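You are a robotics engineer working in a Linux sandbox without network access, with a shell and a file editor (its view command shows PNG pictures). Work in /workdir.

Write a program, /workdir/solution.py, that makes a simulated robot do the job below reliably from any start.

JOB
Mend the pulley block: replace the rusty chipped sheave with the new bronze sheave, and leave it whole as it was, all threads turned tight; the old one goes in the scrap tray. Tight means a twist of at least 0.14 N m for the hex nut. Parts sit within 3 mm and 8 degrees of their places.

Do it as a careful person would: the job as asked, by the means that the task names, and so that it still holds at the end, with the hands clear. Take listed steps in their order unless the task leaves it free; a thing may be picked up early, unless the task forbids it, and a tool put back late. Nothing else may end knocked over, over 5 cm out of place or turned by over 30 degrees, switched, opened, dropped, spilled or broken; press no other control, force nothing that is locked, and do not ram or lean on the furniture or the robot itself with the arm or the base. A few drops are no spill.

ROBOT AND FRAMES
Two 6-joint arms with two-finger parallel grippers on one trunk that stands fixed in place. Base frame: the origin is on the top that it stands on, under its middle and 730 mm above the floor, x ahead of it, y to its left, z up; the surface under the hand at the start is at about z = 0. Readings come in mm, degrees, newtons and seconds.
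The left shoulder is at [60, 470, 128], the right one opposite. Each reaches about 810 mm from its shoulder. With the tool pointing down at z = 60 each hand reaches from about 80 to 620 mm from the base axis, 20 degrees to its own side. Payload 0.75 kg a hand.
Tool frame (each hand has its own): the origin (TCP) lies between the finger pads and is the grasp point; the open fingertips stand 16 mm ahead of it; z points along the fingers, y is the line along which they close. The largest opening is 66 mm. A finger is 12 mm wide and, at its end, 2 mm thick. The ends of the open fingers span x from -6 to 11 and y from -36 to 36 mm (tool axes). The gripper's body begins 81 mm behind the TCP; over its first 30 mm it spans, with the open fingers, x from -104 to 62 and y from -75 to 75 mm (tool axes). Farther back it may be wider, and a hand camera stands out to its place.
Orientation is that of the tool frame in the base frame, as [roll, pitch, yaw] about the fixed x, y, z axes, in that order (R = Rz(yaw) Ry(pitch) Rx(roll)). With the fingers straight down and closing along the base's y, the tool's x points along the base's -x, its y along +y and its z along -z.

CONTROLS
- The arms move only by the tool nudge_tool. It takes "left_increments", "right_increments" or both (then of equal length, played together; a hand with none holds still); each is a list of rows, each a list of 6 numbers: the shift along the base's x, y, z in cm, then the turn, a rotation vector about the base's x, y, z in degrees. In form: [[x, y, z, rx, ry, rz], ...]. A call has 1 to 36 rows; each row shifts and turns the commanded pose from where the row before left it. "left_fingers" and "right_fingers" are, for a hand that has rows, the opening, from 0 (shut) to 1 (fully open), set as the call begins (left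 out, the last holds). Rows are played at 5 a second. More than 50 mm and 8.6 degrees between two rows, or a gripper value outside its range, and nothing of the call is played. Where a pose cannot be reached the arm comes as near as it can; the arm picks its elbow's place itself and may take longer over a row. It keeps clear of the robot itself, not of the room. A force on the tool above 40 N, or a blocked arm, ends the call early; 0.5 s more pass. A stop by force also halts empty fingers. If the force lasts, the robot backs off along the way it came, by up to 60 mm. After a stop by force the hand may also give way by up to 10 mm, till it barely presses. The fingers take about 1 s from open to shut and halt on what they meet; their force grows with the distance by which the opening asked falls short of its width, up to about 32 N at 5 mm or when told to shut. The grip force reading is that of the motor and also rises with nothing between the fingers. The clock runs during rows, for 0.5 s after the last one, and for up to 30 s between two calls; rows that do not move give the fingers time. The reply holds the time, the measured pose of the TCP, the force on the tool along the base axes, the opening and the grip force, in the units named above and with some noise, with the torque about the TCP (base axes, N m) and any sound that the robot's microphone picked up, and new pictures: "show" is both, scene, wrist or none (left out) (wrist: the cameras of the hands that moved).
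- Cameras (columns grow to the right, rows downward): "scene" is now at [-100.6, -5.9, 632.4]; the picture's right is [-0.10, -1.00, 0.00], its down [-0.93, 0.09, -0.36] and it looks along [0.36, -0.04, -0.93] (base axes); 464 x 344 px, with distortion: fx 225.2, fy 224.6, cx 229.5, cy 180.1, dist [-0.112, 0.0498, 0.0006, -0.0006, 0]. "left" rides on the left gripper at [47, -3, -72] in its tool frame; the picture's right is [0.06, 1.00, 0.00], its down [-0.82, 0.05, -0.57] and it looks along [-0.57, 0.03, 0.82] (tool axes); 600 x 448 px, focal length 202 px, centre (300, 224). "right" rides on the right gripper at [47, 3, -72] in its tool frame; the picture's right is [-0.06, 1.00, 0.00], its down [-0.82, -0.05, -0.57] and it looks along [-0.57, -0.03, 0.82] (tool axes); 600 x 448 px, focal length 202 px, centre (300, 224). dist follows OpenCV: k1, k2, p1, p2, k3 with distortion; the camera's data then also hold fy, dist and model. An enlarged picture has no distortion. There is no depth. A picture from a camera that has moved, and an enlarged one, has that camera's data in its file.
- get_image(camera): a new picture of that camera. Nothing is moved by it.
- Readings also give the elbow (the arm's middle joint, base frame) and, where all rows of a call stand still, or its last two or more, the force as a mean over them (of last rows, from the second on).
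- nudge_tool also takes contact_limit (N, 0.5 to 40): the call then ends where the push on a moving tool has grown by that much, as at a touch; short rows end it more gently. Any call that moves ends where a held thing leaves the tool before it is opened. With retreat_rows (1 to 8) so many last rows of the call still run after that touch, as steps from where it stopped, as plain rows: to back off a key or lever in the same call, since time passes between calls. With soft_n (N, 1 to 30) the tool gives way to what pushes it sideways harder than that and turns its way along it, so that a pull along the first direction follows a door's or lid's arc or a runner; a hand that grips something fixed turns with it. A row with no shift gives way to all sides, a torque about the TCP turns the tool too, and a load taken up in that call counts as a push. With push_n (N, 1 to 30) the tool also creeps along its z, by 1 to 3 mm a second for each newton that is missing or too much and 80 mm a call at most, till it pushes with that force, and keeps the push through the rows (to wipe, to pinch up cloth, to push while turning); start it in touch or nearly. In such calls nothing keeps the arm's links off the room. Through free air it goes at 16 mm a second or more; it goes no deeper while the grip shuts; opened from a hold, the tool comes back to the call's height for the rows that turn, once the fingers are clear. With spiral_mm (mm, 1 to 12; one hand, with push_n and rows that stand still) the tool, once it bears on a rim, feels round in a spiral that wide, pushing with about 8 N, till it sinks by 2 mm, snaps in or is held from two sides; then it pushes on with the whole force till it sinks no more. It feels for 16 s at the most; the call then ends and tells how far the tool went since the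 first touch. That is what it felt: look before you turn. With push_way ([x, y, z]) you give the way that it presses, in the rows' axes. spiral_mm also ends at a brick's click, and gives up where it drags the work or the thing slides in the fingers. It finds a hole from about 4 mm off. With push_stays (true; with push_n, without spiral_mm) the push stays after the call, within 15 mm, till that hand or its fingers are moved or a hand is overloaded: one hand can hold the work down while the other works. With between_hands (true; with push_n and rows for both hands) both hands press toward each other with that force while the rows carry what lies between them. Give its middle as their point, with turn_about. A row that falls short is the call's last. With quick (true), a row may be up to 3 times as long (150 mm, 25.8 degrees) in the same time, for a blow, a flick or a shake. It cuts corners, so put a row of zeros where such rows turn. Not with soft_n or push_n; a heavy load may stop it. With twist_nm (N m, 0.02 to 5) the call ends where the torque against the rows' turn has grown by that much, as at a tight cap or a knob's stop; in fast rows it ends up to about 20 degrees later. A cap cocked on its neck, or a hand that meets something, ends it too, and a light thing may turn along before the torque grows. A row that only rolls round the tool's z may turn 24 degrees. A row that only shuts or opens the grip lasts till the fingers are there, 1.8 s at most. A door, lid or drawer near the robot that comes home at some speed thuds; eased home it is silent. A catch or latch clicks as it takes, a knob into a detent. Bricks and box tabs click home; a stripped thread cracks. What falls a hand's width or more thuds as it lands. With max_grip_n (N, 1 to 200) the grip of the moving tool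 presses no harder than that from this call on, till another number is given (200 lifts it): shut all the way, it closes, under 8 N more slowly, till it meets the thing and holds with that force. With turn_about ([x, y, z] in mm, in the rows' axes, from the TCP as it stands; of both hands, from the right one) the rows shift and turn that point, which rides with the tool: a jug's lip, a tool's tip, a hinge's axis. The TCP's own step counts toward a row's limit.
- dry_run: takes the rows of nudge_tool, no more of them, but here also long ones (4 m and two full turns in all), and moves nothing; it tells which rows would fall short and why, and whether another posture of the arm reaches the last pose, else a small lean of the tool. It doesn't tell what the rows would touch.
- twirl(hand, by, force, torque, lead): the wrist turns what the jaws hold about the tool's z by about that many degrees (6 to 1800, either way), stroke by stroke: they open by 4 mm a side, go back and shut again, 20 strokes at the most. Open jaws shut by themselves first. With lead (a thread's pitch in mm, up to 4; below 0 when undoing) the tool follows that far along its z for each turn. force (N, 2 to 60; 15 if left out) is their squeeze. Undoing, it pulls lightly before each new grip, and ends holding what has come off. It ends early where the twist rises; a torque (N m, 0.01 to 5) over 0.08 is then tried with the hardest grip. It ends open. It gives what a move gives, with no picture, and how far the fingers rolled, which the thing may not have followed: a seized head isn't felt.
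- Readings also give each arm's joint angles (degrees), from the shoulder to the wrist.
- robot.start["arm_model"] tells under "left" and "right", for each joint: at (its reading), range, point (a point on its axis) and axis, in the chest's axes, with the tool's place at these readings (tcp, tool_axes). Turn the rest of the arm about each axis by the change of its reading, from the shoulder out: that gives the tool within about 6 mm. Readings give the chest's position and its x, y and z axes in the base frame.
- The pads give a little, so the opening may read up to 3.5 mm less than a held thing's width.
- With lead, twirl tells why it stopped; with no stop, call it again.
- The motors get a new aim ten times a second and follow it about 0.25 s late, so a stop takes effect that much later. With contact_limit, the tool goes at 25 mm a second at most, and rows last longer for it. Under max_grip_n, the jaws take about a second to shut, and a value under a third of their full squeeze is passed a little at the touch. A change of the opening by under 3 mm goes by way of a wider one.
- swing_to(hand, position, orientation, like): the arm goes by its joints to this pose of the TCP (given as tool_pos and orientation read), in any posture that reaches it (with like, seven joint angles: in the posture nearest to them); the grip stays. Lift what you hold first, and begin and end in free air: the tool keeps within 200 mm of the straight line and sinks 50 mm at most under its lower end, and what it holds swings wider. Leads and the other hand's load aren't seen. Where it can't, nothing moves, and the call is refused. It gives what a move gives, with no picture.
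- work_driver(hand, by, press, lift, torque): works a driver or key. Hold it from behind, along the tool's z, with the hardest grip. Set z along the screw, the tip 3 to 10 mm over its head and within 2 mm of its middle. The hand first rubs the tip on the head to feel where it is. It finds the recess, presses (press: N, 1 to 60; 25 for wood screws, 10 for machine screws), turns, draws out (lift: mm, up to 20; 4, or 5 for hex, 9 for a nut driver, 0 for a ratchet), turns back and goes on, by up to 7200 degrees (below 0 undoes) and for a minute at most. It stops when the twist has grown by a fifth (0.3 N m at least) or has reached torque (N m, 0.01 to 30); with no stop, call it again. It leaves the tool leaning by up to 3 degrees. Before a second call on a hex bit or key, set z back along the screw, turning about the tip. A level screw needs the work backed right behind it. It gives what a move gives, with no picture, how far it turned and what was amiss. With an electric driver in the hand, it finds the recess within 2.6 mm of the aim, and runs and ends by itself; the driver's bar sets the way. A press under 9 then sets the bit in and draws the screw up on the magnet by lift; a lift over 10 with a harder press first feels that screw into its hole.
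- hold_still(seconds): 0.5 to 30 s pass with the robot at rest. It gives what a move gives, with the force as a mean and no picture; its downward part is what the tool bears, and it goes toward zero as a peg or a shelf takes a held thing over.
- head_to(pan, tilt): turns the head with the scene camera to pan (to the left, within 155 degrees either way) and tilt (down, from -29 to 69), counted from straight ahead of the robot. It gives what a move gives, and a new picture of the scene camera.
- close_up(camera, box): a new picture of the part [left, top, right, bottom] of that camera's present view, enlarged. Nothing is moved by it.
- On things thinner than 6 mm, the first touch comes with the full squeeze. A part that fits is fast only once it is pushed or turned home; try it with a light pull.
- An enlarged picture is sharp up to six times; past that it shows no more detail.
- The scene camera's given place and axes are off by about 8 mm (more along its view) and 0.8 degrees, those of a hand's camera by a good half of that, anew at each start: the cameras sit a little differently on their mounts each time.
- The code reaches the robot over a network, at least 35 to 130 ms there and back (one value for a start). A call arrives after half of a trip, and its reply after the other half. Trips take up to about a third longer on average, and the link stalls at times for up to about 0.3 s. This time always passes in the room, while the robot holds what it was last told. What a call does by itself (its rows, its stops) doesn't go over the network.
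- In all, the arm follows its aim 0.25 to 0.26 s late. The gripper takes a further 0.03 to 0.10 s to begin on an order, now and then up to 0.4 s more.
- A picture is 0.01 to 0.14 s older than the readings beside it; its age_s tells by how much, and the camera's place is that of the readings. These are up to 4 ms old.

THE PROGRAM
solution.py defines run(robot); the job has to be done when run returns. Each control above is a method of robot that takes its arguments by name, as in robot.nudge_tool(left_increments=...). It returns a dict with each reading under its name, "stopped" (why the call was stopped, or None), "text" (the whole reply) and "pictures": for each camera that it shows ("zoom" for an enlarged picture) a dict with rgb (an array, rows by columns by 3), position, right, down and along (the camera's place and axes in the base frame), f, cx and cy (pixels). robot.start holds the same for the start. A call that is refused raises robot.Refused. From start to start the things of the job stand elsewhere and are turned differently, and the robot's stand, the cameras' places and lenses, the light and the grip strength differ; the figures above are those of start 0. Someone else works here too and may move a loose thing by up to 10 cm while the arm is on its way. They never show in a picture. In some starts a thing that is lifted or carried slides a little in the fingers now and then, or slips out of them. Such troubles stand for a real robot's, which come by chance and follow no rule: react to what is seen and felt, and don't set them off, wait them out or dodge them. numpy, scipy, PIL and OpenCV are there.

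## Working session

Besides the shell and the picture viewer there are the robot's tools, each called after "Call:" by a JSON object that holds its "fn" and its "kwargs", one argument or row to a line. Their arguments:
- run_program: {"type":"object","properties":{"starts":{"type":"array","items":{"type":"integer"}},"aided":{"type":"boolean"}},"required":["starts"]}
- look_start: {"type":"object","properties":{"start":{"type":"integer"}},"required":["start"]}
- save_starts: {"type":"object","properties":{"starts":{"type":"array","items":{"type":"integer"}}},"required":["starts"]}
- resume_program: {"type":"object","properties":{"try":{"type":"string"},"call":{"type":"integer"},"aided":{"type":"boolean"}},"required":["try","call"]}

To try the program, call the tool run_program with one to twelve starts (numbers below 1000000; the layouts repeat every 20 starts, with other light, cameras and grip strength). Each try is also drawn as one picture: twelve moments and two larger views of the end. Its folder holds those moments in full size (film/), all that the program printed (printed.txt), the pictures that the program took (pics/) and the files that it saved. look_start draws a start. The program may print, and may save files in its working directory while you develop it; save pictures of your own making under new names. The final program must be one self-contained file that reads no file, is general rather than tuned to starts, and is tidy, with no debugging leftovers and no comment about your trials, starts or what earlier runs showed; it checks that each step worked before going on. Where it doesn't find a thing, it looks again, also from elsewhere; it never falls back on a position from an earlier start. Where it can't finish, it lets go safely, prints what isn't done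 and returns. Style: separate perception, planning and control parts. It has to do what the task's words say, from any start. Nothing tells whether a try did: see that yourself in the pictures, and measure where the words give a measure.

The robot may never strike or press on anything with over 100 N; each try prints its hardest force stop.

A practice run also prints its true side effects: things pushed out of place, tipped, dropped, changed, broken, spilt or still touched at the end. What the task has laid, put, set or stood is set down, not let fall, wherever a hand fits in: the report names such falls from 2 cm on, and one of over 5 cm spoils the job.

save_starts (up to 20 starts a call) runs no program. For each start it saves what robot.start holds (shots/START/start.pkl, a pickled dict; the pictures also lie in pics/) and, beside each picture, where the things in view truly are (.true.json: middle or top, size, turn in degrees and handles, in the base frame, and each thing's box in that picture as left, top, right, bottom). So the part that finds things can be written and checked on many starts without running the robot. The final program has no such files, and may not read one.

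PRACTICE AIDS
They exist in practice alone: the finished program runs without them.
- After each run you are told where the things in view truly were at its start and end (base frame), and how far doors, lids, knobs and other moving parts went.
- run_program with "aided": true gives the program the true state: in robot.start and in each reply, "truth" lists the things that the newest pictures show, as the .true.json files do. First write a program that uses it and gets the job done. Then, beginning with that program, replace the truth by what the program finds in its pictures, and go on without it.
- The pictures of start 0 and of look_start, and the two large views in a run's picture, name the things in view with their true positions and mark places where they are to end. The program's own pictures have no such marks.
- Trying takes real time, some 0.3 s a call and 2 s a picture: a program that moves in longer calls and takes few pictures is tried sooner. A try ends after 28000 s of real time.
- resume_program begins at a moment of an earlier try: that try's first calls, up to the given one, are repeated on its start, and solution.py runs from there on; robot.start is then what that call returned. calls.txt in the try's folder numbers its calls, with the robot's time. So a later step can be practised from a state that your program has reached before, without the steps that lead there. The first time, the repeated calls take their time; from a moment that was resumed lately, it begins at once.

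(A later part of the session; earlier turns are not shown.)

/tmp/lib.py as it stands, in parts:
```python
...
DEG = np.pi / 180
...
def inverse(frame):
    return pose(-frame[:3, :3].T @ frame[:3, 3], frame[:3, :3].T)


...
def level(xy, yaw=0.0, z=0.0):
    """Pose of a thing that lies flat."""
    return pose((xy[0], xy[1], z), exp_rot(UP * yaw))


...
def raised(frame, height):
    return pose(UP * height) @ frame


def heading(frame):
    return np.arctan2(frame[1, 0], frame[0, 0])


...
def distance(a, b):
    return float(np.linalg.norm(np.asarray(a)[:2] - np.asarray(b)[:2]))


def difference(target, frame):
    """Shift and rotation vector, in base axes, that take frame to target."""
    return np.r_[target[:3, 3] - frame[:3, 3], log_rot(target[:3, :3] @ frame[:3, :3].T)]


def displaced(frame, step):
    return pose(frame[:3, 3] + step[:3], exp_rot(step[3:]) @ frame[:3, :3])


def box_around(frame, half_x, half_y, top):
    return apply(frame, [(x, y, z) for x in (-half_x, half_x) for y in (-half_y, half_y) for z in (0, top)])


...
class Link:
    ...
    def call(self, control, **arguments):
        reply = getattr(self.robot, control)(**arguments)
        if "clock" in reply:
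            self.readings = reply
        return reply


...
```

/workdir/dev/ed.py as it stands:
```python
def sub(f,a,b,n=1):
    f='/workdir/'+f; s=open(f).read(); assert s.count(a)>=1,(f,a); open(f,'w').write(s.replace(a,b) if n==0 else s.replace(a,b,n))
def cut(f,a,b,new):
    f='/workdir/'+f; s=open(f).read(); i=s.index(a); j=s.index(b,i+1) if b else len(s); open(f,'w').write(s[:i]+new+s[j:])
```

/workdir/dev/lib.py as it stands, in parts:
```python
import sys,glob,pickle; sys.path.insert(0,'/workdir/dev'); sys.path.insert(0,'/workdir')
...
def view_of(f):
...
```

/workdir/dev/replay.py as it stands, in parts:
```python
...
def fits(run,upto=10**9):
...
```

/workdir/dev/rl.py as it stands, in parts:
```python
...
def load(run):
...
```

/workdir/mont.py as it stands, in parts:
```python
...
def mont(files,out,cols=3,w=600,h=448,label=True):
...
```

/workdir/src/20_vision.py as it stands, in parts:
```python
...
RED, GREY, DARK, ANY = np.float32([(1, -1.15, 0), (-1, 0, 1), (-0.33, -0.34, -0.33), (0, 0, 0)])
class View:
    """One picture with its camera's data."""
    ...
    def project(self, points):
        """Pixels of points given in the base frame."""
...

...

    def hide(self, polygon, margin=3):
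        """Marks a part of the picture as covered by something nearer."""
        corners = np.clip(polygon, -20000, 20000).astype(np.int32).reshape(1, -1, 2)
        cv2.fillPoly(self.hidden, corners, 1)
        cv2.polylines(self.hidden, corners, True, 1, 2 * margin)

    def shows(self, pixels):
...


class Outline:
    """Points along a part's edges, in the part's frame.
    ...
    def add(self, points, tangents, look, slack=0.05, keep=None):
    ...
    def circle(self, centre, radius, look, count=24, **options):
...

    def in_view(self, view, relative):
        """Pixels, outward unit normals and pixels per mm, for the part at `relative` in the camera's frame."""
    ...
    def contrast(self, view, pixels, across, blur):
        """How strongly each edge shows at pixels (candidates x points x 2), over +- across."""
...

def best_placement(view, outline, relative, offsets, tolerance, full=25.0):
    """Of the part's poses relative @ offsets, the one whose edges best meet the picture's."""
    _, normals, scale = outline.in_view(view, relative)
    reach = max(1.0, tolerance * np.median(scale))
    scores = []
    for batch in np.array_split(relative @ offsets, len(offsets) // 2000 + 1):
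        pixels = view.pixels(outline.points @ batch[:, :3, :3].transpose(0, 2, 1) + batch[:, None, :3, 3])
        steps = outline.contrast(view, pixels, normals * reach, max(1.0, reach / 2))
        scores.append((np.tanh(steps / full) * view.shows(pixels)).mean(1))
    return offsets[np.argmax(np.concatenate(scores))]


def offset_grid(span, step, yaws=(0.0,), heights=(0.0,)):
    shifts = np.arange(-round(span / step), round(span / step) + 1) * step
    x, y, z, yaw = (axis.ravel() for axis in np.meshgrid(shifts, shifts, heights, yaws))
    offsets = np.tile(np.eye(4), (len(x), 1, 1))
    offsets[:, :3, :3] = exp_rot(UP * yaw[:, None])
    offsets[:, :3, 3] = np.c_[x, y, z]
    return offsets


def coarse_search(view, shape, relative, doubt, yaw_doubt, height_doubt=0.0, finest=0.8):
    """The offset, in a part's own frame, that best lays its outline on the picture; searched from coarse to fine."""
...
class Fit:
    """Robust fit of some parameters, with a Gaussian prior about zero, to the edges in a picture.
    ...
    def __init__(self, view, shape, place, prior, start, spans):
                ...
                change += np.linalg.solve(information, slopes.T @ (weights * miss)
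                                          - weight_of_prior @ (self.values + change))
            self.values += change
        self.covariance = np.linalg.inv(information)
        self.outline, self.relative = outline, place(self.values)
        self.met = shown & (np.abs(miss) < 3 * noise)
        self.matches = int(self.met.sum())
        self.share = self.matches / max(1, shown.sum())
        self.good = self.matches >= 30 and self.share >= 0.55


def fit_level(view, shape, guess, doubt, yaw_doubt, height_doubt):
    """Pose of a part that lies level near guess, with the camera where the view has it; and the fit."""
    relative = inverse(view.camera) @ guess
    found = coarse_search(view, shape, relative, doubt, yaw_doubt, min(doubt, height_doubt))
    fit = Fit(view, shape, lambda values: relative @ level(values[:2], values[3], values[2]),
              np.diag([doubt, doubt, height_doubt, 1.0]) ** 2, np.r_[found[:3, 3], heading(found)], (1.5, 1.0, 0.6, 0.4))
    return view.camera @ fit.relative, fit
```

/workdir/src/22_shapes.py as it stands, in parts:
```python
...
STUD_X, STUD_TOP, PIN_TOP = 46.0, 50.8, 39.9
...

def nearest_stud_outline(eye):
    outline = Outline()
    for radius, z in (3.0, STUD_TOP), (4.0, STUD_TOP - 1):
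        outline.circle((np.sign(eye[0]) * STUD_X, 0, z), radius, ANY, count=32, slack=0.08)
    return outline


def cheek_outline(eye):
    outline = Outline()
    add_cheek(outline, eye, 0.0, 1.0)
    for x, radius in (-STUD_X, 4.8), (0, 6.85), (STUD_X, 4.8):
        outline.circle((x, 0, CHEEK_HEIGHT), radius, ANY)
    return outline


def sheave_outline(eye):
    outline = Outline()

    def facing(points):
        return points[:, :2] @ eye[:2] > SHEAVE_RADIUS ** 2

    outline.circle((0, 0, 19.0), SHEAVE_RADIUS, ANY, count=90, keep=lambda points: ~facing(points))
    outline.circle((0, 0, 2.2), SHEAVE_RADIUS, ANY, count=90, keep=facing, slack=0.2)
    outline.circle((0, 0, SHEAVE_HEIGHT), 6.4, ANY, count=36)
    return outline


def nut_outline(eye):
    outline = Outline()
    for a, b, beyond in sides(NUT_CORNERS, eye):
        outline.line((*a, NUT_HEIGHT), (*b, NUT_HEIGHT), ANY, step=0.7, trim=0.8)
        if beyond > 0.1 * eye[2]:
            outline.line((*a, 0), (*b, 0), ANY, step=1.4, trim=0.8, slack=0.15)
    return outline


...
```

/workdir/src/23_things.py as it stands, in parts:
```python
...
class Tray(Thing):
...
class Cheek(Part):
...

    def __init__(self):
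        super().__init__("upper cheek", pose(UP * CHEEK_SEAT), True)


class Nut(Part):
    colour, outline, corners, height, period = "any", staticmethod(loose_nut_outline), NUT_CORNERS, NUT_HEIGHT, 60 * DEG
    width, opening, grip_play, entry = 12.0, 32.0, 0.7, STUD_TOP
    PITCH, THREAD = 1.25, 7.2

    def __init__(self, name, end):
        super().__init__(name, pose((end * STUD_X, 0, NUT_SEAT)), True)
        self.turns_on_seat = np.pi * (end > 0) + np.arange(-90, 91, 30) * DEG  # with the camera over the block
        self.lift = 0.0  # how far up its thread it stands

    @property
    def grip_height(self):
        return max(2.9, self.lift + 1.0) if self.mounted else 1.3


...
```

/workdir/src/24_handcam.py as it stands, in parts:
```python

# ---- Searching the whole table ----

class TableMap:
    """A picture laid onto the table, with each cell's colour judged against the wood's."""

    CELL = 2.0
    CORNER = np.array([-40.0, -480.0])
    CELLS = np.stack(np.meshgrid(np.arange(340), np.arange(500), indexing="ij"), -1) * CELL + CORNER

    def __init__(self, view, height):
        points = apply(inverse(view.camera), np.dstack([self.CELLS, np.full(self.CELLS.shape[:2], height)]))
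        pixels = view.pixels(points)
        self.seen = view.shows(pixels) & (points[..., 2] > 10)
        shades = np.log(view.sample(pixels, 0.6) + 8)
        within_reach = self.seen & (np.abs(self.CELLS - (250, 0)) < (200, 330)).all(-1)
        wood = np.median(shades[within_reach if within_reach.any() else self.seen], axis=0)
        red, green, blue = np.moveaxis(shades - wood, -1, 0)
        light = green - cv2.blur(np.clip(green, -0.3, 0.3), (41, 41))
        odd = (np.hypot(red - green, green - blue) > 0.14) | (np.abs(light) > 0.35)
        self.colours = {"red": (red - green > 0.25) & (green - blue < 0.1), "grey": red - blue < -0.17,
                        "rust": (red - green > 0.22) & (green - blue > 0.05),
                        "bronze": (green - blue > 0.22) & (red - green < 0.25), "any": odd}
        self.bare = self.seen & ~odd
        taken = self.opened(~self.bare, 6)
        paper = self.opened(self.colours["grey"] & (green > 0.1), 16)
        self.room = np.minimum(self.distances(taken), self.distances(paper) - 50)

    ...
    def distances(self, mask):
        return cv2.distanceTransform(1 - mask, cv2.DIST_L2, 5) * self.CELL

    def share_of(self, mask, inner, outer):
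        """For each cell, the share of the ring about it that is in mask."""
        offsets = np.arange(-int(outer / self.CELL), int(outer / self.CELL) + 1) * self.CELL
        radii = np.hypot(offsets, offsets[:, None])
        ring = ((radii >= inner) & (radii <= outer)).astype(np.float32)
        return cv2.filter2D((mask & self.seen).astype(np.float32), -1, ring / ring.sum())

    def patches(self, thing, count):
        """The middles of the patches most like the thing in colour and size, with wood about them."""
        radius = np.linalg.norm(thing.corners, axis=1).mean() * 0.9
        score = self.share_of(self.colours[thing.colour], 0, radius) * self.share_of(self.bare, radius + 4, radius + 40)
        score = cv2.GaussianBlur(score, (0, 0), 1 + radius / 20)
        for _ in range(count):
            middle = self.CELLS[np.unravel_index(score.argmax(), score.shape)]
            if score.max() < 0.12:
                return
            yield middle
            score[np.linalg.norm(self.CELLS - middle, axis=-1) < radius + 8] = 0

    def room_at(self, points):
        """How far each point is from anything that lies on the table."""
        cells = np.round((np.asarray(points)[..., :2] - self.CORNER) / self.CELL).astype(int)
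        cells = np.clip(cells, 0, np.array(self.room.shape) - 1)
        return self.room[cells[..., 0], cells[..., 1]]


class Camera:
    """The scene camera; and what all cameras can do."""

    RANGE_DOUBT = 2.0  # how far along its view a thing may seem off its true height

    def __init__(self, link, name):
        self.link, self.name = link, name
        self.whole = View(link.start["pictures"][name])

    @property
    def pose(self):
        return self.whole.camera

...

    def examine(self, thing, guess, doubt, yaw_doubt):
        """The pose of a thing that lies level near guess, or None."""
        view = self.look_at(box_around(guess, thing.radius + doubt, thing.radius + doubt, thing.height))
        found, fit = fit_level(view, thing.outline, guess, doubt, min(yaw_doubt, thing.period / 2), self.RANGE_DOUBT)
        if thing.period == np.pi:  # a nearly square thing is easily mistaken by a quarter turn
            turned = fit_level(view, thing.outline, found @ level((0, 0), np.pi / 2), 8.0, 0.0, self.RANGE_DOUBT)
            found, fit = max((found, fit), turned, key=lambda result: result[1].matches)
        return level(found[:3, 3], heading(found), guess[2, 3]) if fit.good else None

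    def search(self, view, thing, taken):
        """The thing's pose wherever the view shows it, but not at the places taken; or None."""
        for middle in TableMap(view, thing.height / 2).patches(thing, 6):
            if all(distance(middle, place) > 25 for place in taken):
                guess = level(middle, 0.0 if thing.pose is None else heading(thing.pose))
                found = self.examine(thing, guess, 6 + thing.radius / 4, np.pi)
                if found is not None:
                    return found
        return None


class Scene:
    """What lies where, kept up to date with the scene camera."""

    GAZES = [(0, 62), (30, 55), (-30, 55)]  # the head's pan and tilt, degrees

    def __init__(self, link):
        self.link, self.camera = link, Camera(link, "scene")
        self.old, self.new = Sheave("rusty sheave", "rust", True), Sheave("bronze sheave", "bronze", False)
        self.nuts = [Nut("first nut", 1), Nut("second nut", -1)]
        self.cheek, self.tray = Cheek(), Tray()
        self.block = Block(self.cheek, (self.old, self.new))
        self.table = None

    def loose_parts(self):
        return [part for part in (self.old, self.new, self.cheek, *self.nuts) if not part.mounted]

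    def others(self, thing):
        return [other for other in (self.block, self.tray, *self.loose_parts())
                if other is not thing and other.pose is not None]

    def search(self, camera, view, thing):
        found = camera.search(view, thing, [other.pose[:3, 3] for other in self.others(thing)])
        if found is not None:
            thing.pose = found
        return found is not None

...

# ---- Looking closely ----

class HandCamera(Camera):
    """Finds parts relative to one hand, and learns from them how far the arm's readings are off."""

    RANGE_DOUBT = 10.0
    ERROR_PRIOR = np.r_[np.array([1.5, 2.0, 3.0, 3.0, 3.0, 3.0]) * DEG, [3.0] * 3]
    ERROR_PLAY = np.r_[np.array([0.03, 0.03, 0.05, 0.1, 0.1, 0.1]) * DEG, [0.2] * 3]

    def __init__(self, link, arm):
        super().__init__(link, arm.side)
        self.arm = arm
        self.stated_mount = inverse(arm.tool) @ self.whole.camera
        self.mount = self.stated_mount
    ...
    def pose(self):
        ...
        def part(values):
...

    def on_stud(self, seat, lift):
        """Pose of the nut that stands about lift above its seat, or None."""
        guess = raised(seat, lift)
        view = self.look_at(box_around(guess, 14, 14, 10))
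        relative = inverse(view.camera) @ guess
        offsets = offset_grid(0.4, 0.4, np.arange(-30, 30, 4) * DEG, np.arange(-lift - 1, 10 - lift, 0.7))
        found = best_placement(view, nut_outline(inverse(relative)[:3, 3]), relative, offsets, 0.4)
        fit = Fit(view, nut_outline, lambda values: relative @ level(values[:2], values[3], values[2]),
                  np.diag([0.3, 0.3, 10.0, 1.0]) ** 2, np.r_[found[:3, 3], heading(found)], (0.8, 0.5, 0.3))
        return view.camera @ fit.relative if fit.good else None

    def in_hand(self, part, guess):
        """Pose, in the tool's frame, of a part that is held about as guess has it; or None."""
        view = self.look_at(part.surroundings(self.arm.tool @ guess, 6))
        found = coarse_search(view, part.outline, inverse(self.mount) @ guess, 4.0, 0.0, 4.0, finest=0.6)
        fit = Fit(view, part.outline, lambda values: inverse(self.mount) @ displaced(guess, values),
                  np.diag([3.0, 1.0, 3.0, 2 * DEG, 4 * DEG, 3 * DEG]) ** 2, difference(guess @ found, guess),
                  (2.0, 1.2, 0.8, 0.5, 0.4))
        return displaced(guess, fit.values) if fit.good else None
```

View /workdir/v/m.png

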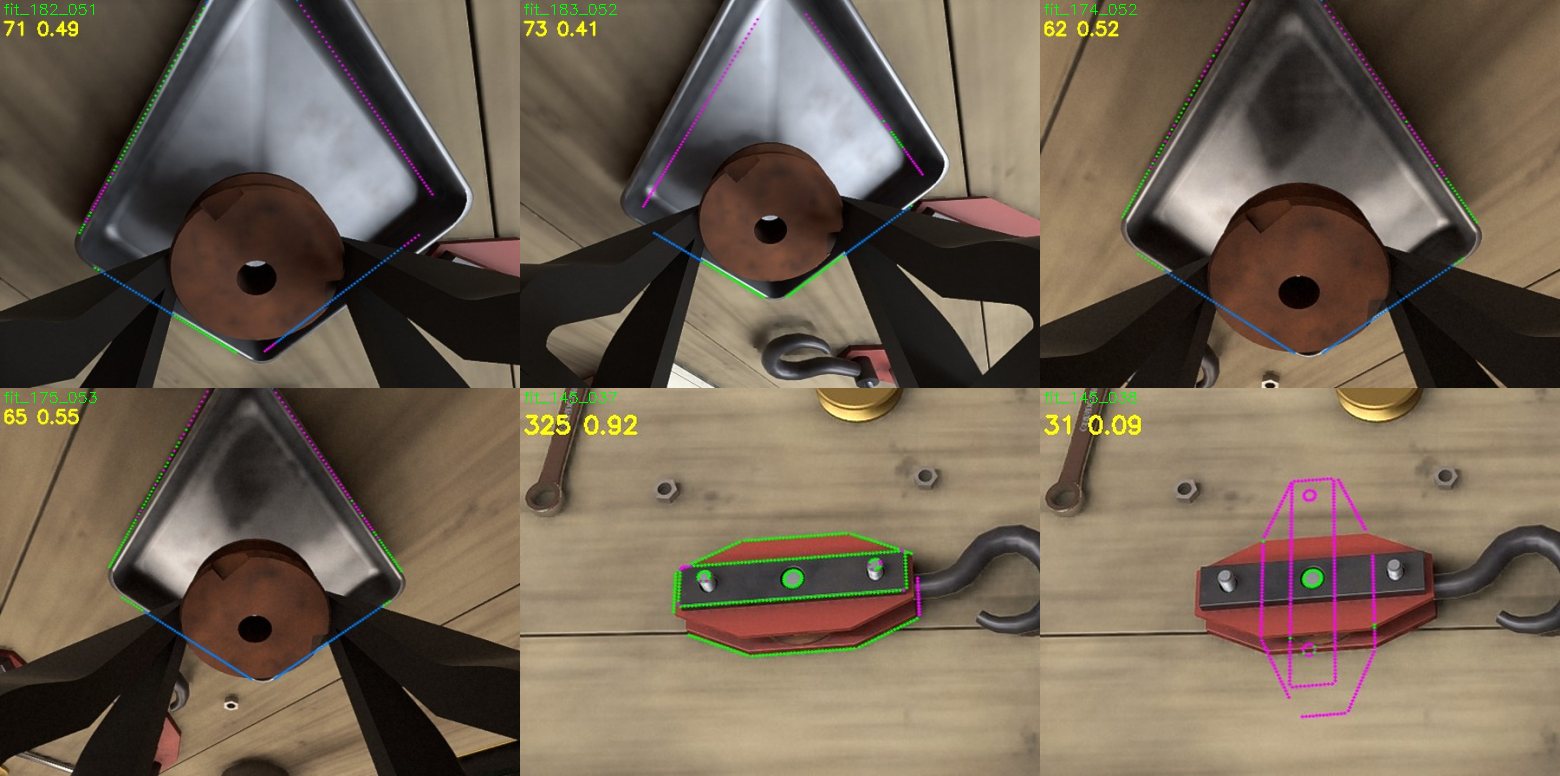

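```bash
cd /workdir && cat dev/replay.py dev/rl.py; nproc; free -g | head -2; df -h . | tail -1; du -sh runs
```

```text
"""replays a run's own solution.py on its logged replies and collects every Fit"""
import sys,os,glob,pickle,io,contextlib,tempfile; sys.path.insert(0,'/workdir/dev')
from rl import *
class End(BaseException): pass
class Fake:
    class Refused(Exception): pass
    def __init__(s,run,upto=10**9):
        s.run=run; s.L=[e for e in load(run) if e['call']!='note']; s.i=0; s.upto=upto
        s.nums=sorted({int(os.path.basename(f).split('_')[0]) for f in glob.glob(f'/workdir/runs/{run}/pics/*.png')})
        s.start=s.reply(s.L[0]); s._n=0
    def reply(s,e):
        r=dict(e['r'])
        if e['pics']:
            if e['pic']>=len(s.nums): raise End
            r['pictures']={p:pic(s.run,s.nums[e['pic']],p) for p in e['pics']}
        return r
    def note(s,**k): pass
    def __getattr__(s,name):
        def call(**kw):
            s.i+=1
            if s.i>=len(s.L) or s.L[s.i]['call']!=name or s.i>s.upto: raise End
            s._n=s.L[s.i]['n']
            if 'refused' in s.L[s.i]['r']: raise s.Refused(s.L[s.i]['r']['refused'])
            return s.reply(s.L[s.i])
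        return call
def fits(run,upto=10**9):
    src=open(f'/workdir/runs/{run}/solution.py').read().split('\nclass Logged')[0]
    G={}; exec(src,G); out=[]; F=Fake(run,upto); init=G['Fit'].__init__
    def hook(self,view,shape,*a,**k):
        init(self,view,shape,*a,**k)
        out.append(dict(run=run,n=F._n,shape=getattr(shape,'__name__','?'),rel=self.relative,share=self.share,matches=self.matches,hidden=view.hidden.copy(),camera=view.camera,
            pic=dict(rgb=view.rgb.astype(np.uint8),f=view.focal[0],cx=view.centre[0]+.5,cy=view.centre[1]+.5,position=view.camera[:3,3],right=view.camera[:3,0],down=view.camera[:3,1],along=view.camera[:3,2])))
    G['Fit'].__init__=hook
    with contextlib.redirect_stdout(io.StringIO()):
        try: G['run'](F)
        except (End,Exception) as e: pass
    return out
def view_of(f,G):
    v=G['View'](f['pic']); v.hidden=f['hidden']; return v
if __name__=='__main__':
    out=[]
    for run in sys.argv[2:]:
        o=fits(run); print(run,len(o)); out+=o
    pickle.dump(out,open(sys.argv[1],'wb'))
import json,numpy as np,cv2,glob,os
def load(run):
    f=glob.glob(f'/workdir/runs/{run}/**/log.jsonl',recursive=True)[0]
    return [json.loads(l) for l in open(f)]
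def pic(run,n,name='zoom'):
    b=f'/workdir/runs/{run}/pics/{n:03d}_{name}'
    d=json.load(open(b+'.json'))
    d={k:(np.array(v) if isinstance(v,list) else v) for k,v in d.items()}
    d['rgb']=cv2.imread(b+'.png')[:,:,::-1].copy()
    return d
2
               total        used        free      shared  buff/cache   available
Mem:               3           0           3           0           0           3
/dev/vda        252G  3.0G   79G   4% /
1.3G	runs
```

```bash
cd /workdir && cat > /tmp/rp.py <<'EOF'
import sys; sys.path.insert(0,'/workdir/dev')
from replay import *
for s in sys.argv[1:]:
    o=[f for f in fits(f'014_start{s}') if f['shape'] in('tray_outline','nearest_stud_outline','loose_nut_outline') or (f['shape']=='open_block_outline' and .45<f['share']<.8)]
    pickle.dump(o,open(f'/tmp/f14_{s}.pkl','wb')); print(s,len(o),flush=True)
EOF
export OMP_NUM_THREADS=1 OPENBLAS_NUM_THREADS=1; time (python3 /tmp/rp.py 0 1 2 3 4 5 & python3 /tmp/rp.py 6 7 8 10 11 12; wait); grep -h cpu runs/014*/out.txt | xargs; grep -B22 -A3 -m1 "entered -0" runs/014_start0/out.txt | sed -E 's/ +/ /g' | cut -c1-150;  grep -B3 "entered" runs/014_start0/out.txt | tail -15 | sed -E 's/ +/ /g' | cut -c1-150
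```

```text
6 25
0 28
7 26
1 27
8 29
2 34
3 26
10 101
4 31
11 24
5 25
12 31
cpu 35.2 cpu 29.4 cpu 41.1 cpu 29.3 cpu 31.9 cpu 30.4 cpu 30.1 cpu 33.5 cpu 29.5 cpu 28.5 cpu 29.5 cpu 34.8
 [426] l move to [179.5 182.3 17.3] err [ 1.1 -1.2 0.8] [-0.1 -0. 0.2] F [ 1.8 -3.1 0. ] w 32.0 
 [427] fit loose_nut_outline n=94 share=0.94
 [427] look second nut at [179.4 182.1] 69.8 moved [-0.1 -0.1] -0.1 tool z 18.0 tilt 0.1
 [428] l trim err [-1.4 0.9 -0.6] [ 0.7 0.6 -0. ] dq [ 0.1 0.3 -0. 0.3 0.7 0.4] sag [ 0.1 0.1 -0. -0.1 -0.2 -0. ]
 [429] l trim err [ 0. -0.5 0.6] [ 0.2 0.1 -0.2] dq [ 0. -0.2 -0. -0.3 -0.4 -0.1] sag [ 0.1 0.1 -0. -0.1 -0.2 -0.1]
 [431] l move to [179.3 181.2 58. ] err [ 1. -0.2 -1.6] [ 0.2 -0.2 -0.1] F [ 0.4 -1.5 -0.3] w 12.0 
 [432] fit loose_nut_outline n=70 share=0.93
 [432] grip second nut [ 0.8 0.1 17.4] lean [-0.1 -0.1] changed [ 0.2 0.1 -0.6] [-0.2 0.3 0.3]
 [433] l move to [106. 131. 81.2] err [-0.2 0.6 -0.6] [-0.1 0. -0.1] F [-0.3 5.8 -2.5] w 12.0 
 [434] fit loose_nut_outline n=72 share=0.96
 [434] grip second nut [ 0.8 0.1 17.4] lean [-0.1 -0. ] changed [-0. -0. 0.] [ 0.1 -0. -0.2]
 [435] fit closed_block_outline n=198 share=0.82
 [435] look pulley block at [118.7 86.6] -75.0 moved [2.5 0.5] 1.2 tool z 80.2 tilt 0.3
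 [436] l move to [107.6 130.6 72.7] err [-0.5 -2.2 -0.2] [-0.2 -0.2 -0.1] F [-0.2 -6.5 1.2] w 12.0 
 [437] fit closed_block_outline n=192 share=0.82
 [437] look pulley block at [118.4 86.8] -75.2 moved [-0.3 0.2] -0.1 tool z 72.5 tilt 1.0
 [438] l trim err [ 0.5 -0.6 -0.1] [ 0.2 -0.3 0. ] dq [-0.1 -0. 0.1 -0.1 0.3 0. ] sag [ 0. 0.1 -0. -0. 0.1 -0.1]
 [439] fit closed_block_outline n=190 share=0.81
 [439] look pulley block at [118.4 86.9] -75.1 moved [0. 0.1] 0.0 tool z 72.4 tilt 0.7
 [440] l trim err [ 0.5 -0.5 -0. ] [ 0.2 -0.3 0.1] dq [ 0. 0. 0. 0. 0. -0.1] sag [ 0. 0.1 -0. 0.1 0.2 0. ]
 [441] fit closed_block_outline n=188 share=0.80
 [441] look pulley block at [118.6 86.8] -75.2 moved [ 0.2 -0.1] -0.0 tool z 72.4 tilt 0.7
entered -0.039912961676293435
 [443] l move to [108. 130.5 81.2] err [-0. 2.1 -1.3] [0.3 0.2 0.1] F [-1. 1.7 -2. ] w 12.0 
 [444] l move to [107.6 131.4 81.2] err [-0.3 0.6 -1. ] [0.3 0.2 0. ] F [-1.5 -2.2 -1. ] w 12.0 
 [445] fit loose_nut_outline n=73 share=0.97
--
 [449] l trim err [ 0.4 -0.3 0.2] [-0. 0.3 -0.2] dq [-0.1 0.1 -0. 0.3 0. 0.8] sag [ 0.2 0.1 0. -0.1 0.1 -0.2]
 [450] fit closed_block_outline n=193 share=0.81
 [450] look pulley block at [118.9 87. ] -75.2 moved [0.1 0.1] 0.0 tool z 73.4 tilt 0.9
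entered -0.24218097593474397
--
 [462] l trim err [ 0.4 -0.3 0. ] [ 0.3 -0.2 0.1] dq [ 0. -0. 0. -0.4 -0. -0.4] sag [ 0.2 -0.1 0.1 0. 0.2 -0. ]
 [463] fit closed_block_outline n=196 share=0.82
 [463] look pulley block at [119. 87.2] -75.2 moved [-0.1 -0. ] -0.0 tool z 73.0 tilt 0.7
entered -0.2982443388655156
--
 [471] l trim err [-0.6 0.2 0.1] [-0.3 0. -0.1] dq [ 0. -0. 0. 0.1 -0.2 0.1] sag [ 0.2 0. -0.1 0. 0.2 -0.2]
 [472] fit closed_block_outline n=188 share=0.80
 [472] look pulley block at [118.8 87.3] -75.3 moved [-0.3 0.1] -0.1 tool z 73.1 tilt 1.2
entered 2.6892275051923704<string>:623: RuntimeWarning: overflow encountered in multiply

real	3m42.996s
user	6m22.529s
sys	0m16.509s
```

```bash
cd /workdir && cat > /tmp/a.py <<'EOF'
exec(open('/workdir/dev/lib.py').read())
F=[f for p in sorted(glob.glob('/tmp/f14_*.pkl')) for f in pickle.load(open(p,'rb'))]
fs=[]
for f in F:
    if (f['shape']=='open_block_outline' and f['share']<.7) or (f['shape']=='nearest_stud_outline' and f['share']<.7):
        fs.append(sorted(glob.glob(f"runs/{f['run']}/fit_{f['n']:03d}_*"))[0]); print(fs[-1],f['pic']['rgb'].shape)
fs+=glob.glob('runs/014_start0/fit_463*')
import os; os.system('python3 mont.py 4 400 '+' '.join(fs))
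EOF
python3 /tmp/a.py
```

```text
runs/014_start1/fit_235_078.jpg (448, 600, 3)
runs/014_start1/fit_243_081.jpg (448, 600, 3)
runs/014_start4/fit_281_099.jpg (448, 600, 3)
runs/014_start6/fit_242_084.jpg (448, 600, 3)
runs/014_start8/fit_209_059.jpg (348, 464, 3)
runs/014_start8/fit_234_073.jpg (348, 464, 3)
runs/014_start8/fit_273_087.jpg (348, 464, 3)
```

View /workdir/v/m.png

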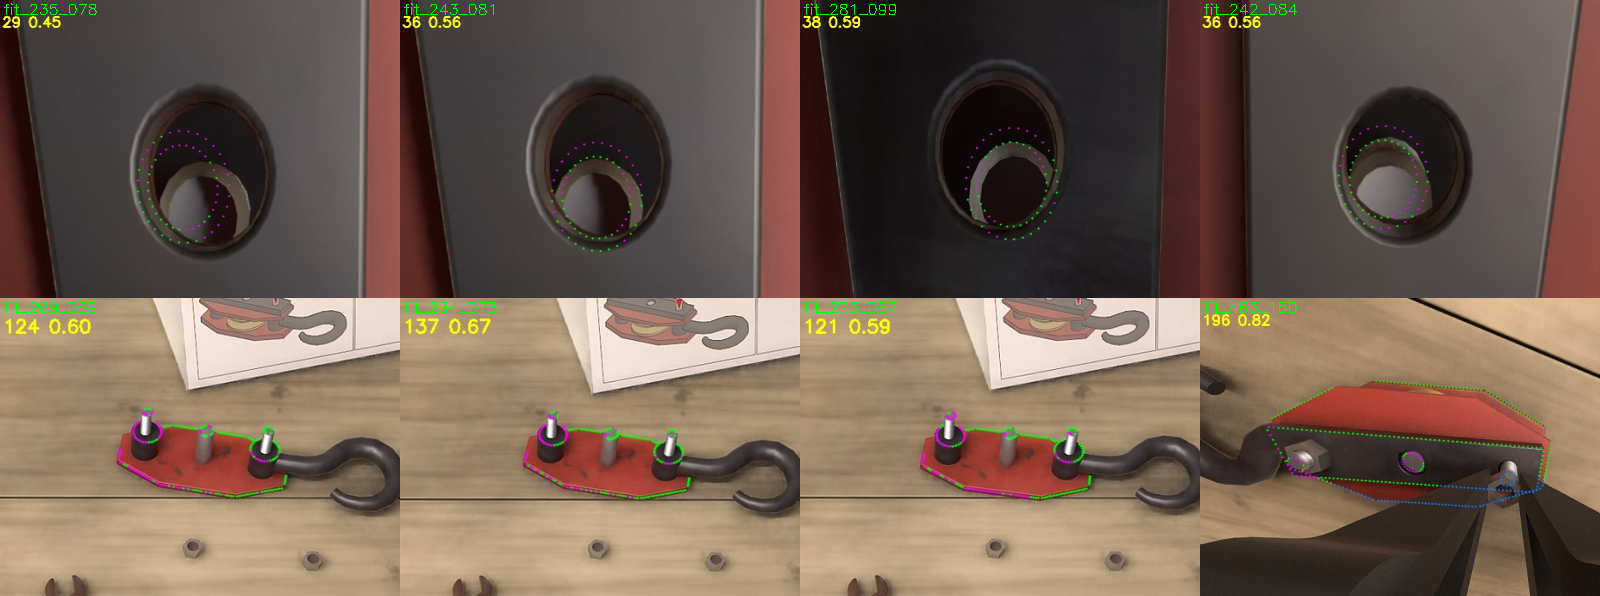

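```bash
cd /workdir && cp -r src /tmp/src14 && cat > /tmp/e.py <<'EOF'
from ed import *
V='src/20_vision.py'
sub(V,'''    def hide(self, polygon''','''    def remove_shading(self):
        """Leaves the colours, but makes shadows and highlights equally bright."""
        shades = cv2.GaussianBlur(self.rgb, (0, 0), 1.0) + 8
        self.rgb, self._blurred = 130 * shades / shades.mean(-1, keepdims=True), {}

    def hide(self, polygon''')
sub(V,'''    def __init__(self):
        self.points, self.tangents''','''    def __init__(self, least_share=0.55):
        self.least_share = least_share  # of the points that must meet an edge for the part to count as seen
        self.points, self.tangents''')
cut(V,'def best_placement','def offset_grid','''def placement_scores(view, outline, relative, offsets, tolerance):
    """For each of the part's poses relative @ offsets, how well its edges meet the picture's."""
    _, normals, scale = outline.in_view(view, relative)
    reach = max(1.0, tolerance * np.median(scale))
    scores = []
    for batch in np.array_split(relative @ offsets, len(offsets) // 2000 + 1):
        pixels = view.pixels(outline.points @ batch[:, :3, :3].transpose(0, 2, 1) + batch[:, None, :3, 3])
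        steps = outline.contrast(view, pixels, normals * reach, max(1.0, reach / 2))
        scores.append((np.tanh(steps / 25) * view.shows(pixels)).mean(1))
    return np.concatenate(scores)


def best_placement(view, outline, relative, offsets, tolerance):
    return offsets[placement_scores(view, outline, relative, offsets, tolerance).argmax()]


''')
sub(V,'self.share >= 0.55','self.share >= outline.least_share')
sub(V,'np.diag([doubt, doubt, height_doubt, 1.0]) ** 2','np.diag([doubt, doubt, 12.0, 1.0]) ** 2')
S='src/22_shapes.py'
cut(S,'def nearest_stud_outline','def cheek_outline','''def stud_outline(eye):
    outline = Outline(least_share=0.72)
    for radius, z in (3.0, STUD_TOP), (4.0, STUD_TOP - 1):
        outline.circle((0, 0, z), radius, ANY, count=32, slack=0.08)
    return outline


''')
sub(S,'''def nut_outline(eye):
    outline = Outline()''','''def nut_outline(eye):
    outline = Outline(least_share=0.61)''')
sub(S,'''def sheave_outline(eye):
    outline = Outline()''','''def sheave_outline(eye):
    outline = Outline(least_share=0.62)''')
C='src/24_handcam.py'
sub(C,'return cv2.distanceTransform(1 - mask, cv2.DIST_L2, 5) * self.CELL','return np.minimum(cv2.distanceTransform(1 - mask, cv2.DIST_L2, 5), 500) * self.CELL')
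sub(C,'''    RANGE_DOUBT = 2.0  # how far along its view a thing may seem off its true height
''','''    HEIGHT_DOUBT = 0.0  # how much of an error in its own height shows in the size of things
''')
sub(C,'RANGE_DOUBT = 10.0','HEIGHT_DOUBT = 10.0')
cut(C,'    def examine','class Scene','''    def examine(self, thing, guess, doubt, yaw_doubt):
        """How well the thing is seen to lie level near guess (0 if it is not), and its pose."""
        view = self.look_at(box_around(guess, thing.radius + doubt, thing.radius + doubt, thing.height))
        if thing.colour == "grey":
            view.remove_shading()
        found, fit = fit_level(view, thing.outline, guess, doubt, min(yaw_doubt, thing.period / 2), self.HEIGHT_DOUBT)
        if isinstance(thing, Tray):  # being nearly square, it is easily mistaken by a quarter turn
            turned = fit_level(view, thing.outline, found @ level((0, 0), np.pi / 2), 8.0, 0.0, self.HEIGHT_DOUBT)
            found, fit = max((found, fit), turned, key=lambda result: result[1].matches)
        eye, ray = view.camera[:3, 3], found[:3, 3] - view.camera[:3, 3]
        return fit.share * fit.good, level(eye + ray * (guess[2, 3] - eye[2]) / ray[2], heading(found), guess[2, 3])

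    def small_shapes(self, thing, middle, count):
        """The places about middle, with wood round them, whose edges are most like those of this small thing."""
        view = self.look_at(box_around(level(middle), 125, 125, 0))
        relative = inverse(view.camera) @ level(middle)
        offsets = offset_grid(120, 1.5, np.arange(3) * thing.period / 3)
        places, table = offsets[:, :2, 3] + middle, TableMap(view, 0.0)
        scores = placement_scores(view, thing.outline(inverse(relative)[:3, 3]), relative, offsets, 1.0)
        scores *= table.at(table.share_of(table.bare | ~table.seen, thing.radius + 2, thing.radius + 12), places)
        return peaks(places, scores, 2 * thing.radius, count)

    def guesses(self, view, thing, middle, taken):
        """Poses to look for the thing at, each with its doubts: where it was, then whatever looks like it."""
        if thing.pose is not None:
            yield thing.pose, 15.0, 30 * DEG
        places = TableMap(view, thing.height / 2).patches(thing, 6) if thing.colour else self.small_shapes(thing, middle, 5)
        for place in places:
            if all(distance(place, other) > min(25.0, 2 * thing.radius) for other in taken):
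                yield level(place, 0.0 if thing.pose is None else heading(thing.pose)), 6 + thing.radius / 4, np.pi

    def search(self, view, thing, middle, taken):
        """The thing's pose, but none at the places taken; or None. A small thing is looked for about middle only."""
        best = 0.0, None
        for guess, doubt, yaw_doubt in self.guesses(view, thing, middle, taken):
            if view.shows(view.project(guess[:3, 3])):
                best = max(best, self.examine(thing, guess, doubt, yaw_doubt), key=lambda result: result[0])
            if best[0] > 0.75:
                break
        return best[1]


''')
cut(C,'    def search(self, camera, view','# ---- Looking closely','''    def search(self, camera, view, thing, middle):
        """Updates the thing's pose from this camera. Tells whether it was seen."""
        taken = [other.pose[:3, 3] for other in self.others(thing) if other is not self.tray and thing is not self.tray]
        found = camera.search(view, thing, middle, taken)
        if found is not None:
            thing.pose = found
        return found is not None

    def survey(self, things):
        """Maps the table and looks for these things. Returns those that it does not see."""
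        for pan, down in self.GAZES:
            view = self.camera.whole = View(self.link.call("head_to", pan=pan, tilt=down)["pictures"]["scene"])
            if pan == 0:
                self.table = TableMap(view, 0.0)
            things = [thing for thing in things
                      if not self.search(self.camera, view, thing, None if thing.pose is None else thing.pose[:2, 3])]
            if not things:
                break
        return things


''')
cut(C,'    def share_of','class Camera','''    def share_of(self, mask, inner, outer):
        """For each cell, the share of the ring about it that is in mask."""
        offsets = np.arange(-int(outer / self.CELL), int(outer / self.CELL) + 1) * self.CELL
        radii = np.hypot(offsets, offsets[:, None])
        ring = ((radii >= inner) & (radii <= outer)).astype(np.float32)
        return cv2.filter2D(mask.astype(np.float32), -1, ring / ring.sum())

    def patches(self, thing, count):
        """The middles of the patches most like the thing in colour and size, with wood about them."""
        radius = np.linalg.norm(thing.corners, axis=1).mean() * 0.9
        scores = self.share_of(self.colours[thing.colour] & self.seen, 0, radius)
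        scores = cv2.GaussianBlur(scores * self.share_of(self.bare, radius + 4, radius + 40), (0, 0), 1 + radius / 20)
        return peaks(self.CELLS.reshape(-1, 2), scores.ravel(), radius + 8, count)

    def at(self, values, points):
        """A map's values at these points."""
        cells = np.round((np.asarray(points)[..., :2] - self.CORNER) / self.CELL).astype(int)
        cells = np.clip(cells, 0, np.array(values.shape) - 1)
        return values[cells[..., 0], cells[..., 1]]

    def room_at(self, points):
        """How far each point is from anything that lies on the table."""
        return self.at(self.room, points)


''')
sub(C,'''# ---- Searching the whole table ----
''','''# ---- Searching the whole table ----

def peaks(places, scores, spacing, count):
    """The best few of these places, no two nearer than spacing."""
    for _ in range(count):
        if scores.max() < 0.12:
            return
        best = places[scores.argmax()]
        yield best
        scores = scores * (np.linalg.norm(places - best, axis=1) > spacing)

''')
sub(C,', "any": odd}','}')
sub('src/23_things.py','''    colour, outline, corners, height, period = "any", staticmethod(loose_nut_outline)''','''    outline, corners, height, period = staticmethod(loose_nut_outline)''')
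cut(C,'''        found = coarse_search(view, part.outline, inverse(self.mount) @ guess''',None,'''        found = coarse_search(view, part.outline, inverse(self.mount) @ guess, 4.0, 0.0, 4.0, finest=0.6)
        fit = max((Fit(view, part.outline, lambda values: inverse(self.mount) @ displaced(guess, values),
                       np.diag([3.0, 1.0, 3.0, 2 * DEG, 4 * DEG, 3 * DEG]) ** 2, start, (2.0, 1.2, 0.8, 0.5, 0.4))
                   for start in (difference(guess @ found, guess), np.zeros(6), np.eye(6)[2] * 3)),
                  key=lambda fit: fit.share)
        return displaced(guess, fit.values) if fit.good else None
''')
sub(C,'''    def on_stud(self''','''    def stud(self, guess):
        """Pose of the stud that stands near guess, or None."""
        view = self.look_at(box_around(raised(guess, STUD_TOP), 8, 8, 0))
        relative = inverse(view.camera) @ guess
        offsets = offset_grid(2.4, 0.2)
        scores = placement_scores(view, stud_outline(None), relative, offsets, 0.2)
        fits = [Fit(view, stud_outline, lambda values: relative @ level(values), np.eye(2) * 9, start, (0.4, 0.3))
                for start in peaks(offsets[:, :2, 3], scores / max(scores.max(), 1e-6), 0.7, 4)]
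        fit = max(fits, key=lambda fit: fit.share, default=None)
        return view.camera @ fit.relative if fit and fit.good else None

    def on_stud(self''')
EOF
PYTHONPATH=$PYTHONPATH:dev python3 /tmp/e.py; cat > /tmp/a.py <<'EOF'
exec(open('/workdir/dev/lib.py').read())
import time
F=[f for p in sorted(glob.glob('/tmp/f14_*.pkl')) for f in pickle.load(open(p,'rb'))]
class C(HandCamera):
    def __init__(s,f): s.f=f; s.HEIGHT_DOUBT=0.0 if f['camera'][2,3]>400 else 10.0
    def look_at(s,p): return view_of(s.f)
seen=set(); rng=np.random.default_rng(0)
for kind in 'scene','hand':
  o=[]
  for f in F:
    if f['shape']=='tray_outline' and (f['run'],f['n']) not in seen and (f['camera'][2,3]>400)==(kind=='scene'):
        seen.add((f['run'],f['n'])); p=f['camera']@f['rel']; g=level(p[:2,3]+rng.uniform(-8,8,2),heading(p))
        s,q=C(f).examine(Tray(),g,25 if kind=='hand' else 15,15*DEG); o.append(f"{f['share']:.2f}>{s:.2f}({distance(q[:3,3],p[:3,3]):.0f})")
  print(kind,*o)
o=[]
for f in F:
    if f['shape']=='nearest_stud_outline':
        p=f['camera']@f['rel']; p=p@pose((np.sign(inverse(f['rel'])[0,3])*STUD_X,0,0)); p=level(p[:2,3]+ p[:2,2]*50,0)
        q=C(f).stud(p); o.append(f"{f['share']:.2f}>{'None' if q is None else round(distance(q[:3,3],p[:3,3]),1)}")
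print(*o)
for f in F:
    if f['shape']=='loose_nut_outline' and f['run'].endswith('10') and f['n'] in (319,282,307,328,353,392,393):
        p=f['camera']@f['rel']; t=time.time(); print(f['n'],p[:2,3],[x.round().tolist() for x in C(f).small_shapes(Nut('n',1),p[:2,3],5)],round(time.time()-t,1))
EOF
python3 /tmp/a.py
```

```text
scene 0.50>0.96(8) 1.00>0.95(1) 1.00>1.00(3) 1.00>1.00(2) 0.50>0.92(8) 0.98>0.90(0) 0.76>1.00(7) 0.91>1.00(0) 0.56>1.00(7) 0.89>0.98(1) 0.89>0.99(1) 0.50>0.79(7) 0.79>0.77(3) 0.70>0.98(7) 0.86>0.98(2) 0.50>0.82(8) 0.74>0.96(2) 0.74>0.91(2) 0.70>0.82(8) 0.71>0.80(8) 0.71>0.99(7) 0.76>0.77(2) 0.50>0.81(7) 0.69>0.78(2) 0.50>0.93(6) 0.83>0.92(2)
hand 0.64>1.00(2) 0.62>1.00(0) 0.94>1.00(1) 0.94>1.00(1) 0.91>1.00(2) 0.68>1.00(0) 0.79>1.00(1) 0.69>1.00(1) 0.50>1.00(2) 0.64>1.00(3) 0.52>1.00(1) 0.55>0.98(9) 1.00>1.00(0) 1.00>1.00(0) 0.93>1.00(2) 0.99>1.00(0) 0.80>0.81(8) 0.77>1.00(0) 0.59>1.00(7) 0.49>1.00(6) 0.41>1.00(10) 0.28>1.00(5) 0.57>1.00(5) 0.99>1.00(2) 0.71>1.00(13) 0.51>1.00(21) 0.86>1.00(2) 0.99>0.76(13) 0.91>0.79(12) 0.99>1.00(2) 0.98>1.00(0) 0.80>1.00(2) 0.71>1.00(0)
0.83>0.0 0.95>0.0 0.92>0.0 0.45>2.7 0.56>1.2 1.00>0.0 0.97>0.0 0.98>0.0 0.77>0.0 0.94>0.0 0.75>0.0 0.95>0.0 0.97>0.0 1.00>0.0 1.00>0.0 0.97>0.0 0.95>0.0 0.75>0.0 1.00>0.0 0.97>0.0 0.97>0.0 0.59>1.0 0.94>0.0 1.00>0.0 0.98>0.0 0.56>None 0.81>0.0 0.95>0.0 0.94>0.0 1.00>0.0 0.89>0.0 0.97>0.0 0.88>0.0 0.97>0.0 1.00>0.0
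282 [118.29 113.97] [[118.0, 177.0], [118.0, 114.0], [180.0, 33.0], [174.0, 18.0], [106.0, 103.0]] 1.2
307 [119.78 112.68] [[120.0, 113.0], [118.0, 177.0], [180.0, 33.0], [174.0, 18.0], [106.0, 104.0]] 1.3
319 [106.26 108.05] [[118.0, 177.0], [114.0, 17.0], [180.0, 33.0], [174.0, 18.0], [106.0, 167.0]] 1.2
328 [410.18 214.18] [[421.0, 211.0], [425.0, 229.0], [331.0, 240.0], [329.0, 97.0], [329.0, 120.0]] 1.0
353 [284.03 278.79] [[332.0, 237.0], [280.0, 265.0], [325.0, 216.0], [323.0, 375.0], [287.0, 282.0]] 1.0
392 [169.27  14.27] [[177.0, 29.0], [198.0, -20.0], [169.0, 16.0], [193.0, 41.0], [178.0, -23.0]] 1.1
393 [190.75 -17.94] [[204.0, -19.0], [171.0, 20.0], [200.0, 29.0], [171.0, 3.0], [201.0, -4.0]] 0.8
```

```bash
cd /workdir && python3 - <<'EOF'
import glob,re
for f in sorted(glob.glob('runs/014*/out.txt')):
    t=open(f).read(); o=[]
    for part in t.split('STEP ')[1:]:
        L=[(float(a),float(b)) for a,b in re.findall(r'^lift (\S+) (\S+)',part,re.M)]
        if part.startswith('take off') and 'nut' in part[:30] and L:
            last=part[part.rindex('\nlift '):]; st=re.findall(r'stroke \S+ \S+ \S+ (\S+)',last)
            o.append(f"off {L[-1][1]:.1f}+{sum(135-float(x) for x in st)/288:.1f}{'X' if 'While' in part else ''}")
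        if part.startswith('screw') and L: o.append(f"on {7.2-L[0][0]+L[0][1]:.1f} end {L[-1][1]:.1f}")
    print(f[14:16],' | '.join(o))
EOF
```

```text
0/ off 7.2+0.9 | off 7.3+0.5 | on 7.2 end -0.8 | on 6.8 end -0.8
1/ off 8.3+0.3 | off 7.2+0.7 | on 7.2 end -0.3 | on 7.5 end 0.1
10 off 7.6+0.2X | off 7.8+0.9 | off 7.4+0.5 | on 6.8 end 0.2
11 off 7.1+0.8 | off 7.6+0.7 | on 7.2 end -0.8 | on 8.1 end 0.2
12 off 7.1+0.8 | off 7.2+0.8 | on 8.3 end 1.0 | on 7.2 end 0.5
2/ off 7.3+0.7 | off 7.1+0.7 | on 7.7 end 0.4 | on 7.1 end -0.7
3/ off 7.5+0.5 | off 7.3+0.6 | on 7.1 end 0.1 | on 7.7 end 0.5
4/ off 7.2+0.7 | off 7.3+0.8 | on 7.9 end 0.8 | on 6.9 end -0.3
5/ off 7.5+0.6 | off 7.5+0.5 | on 7.3 end -0.5 | on 7.9 end 1.1
6/ off 7.5+0.6 | off 6.6+0.3X | off 7.5+1.0 | on 7.6 end -0.8 | on 8.0 end 0.7
7/ off 7.4+0.4 | off 7.9+0.2 | on 7.2 end -0.6 | on 8.4 end 0.1
8/ off 0.8+1.0X | off 7.0+1.0 | off 6.8+0.8 | on 8.0 end -0.3 | on 7.8 end 0.6
```

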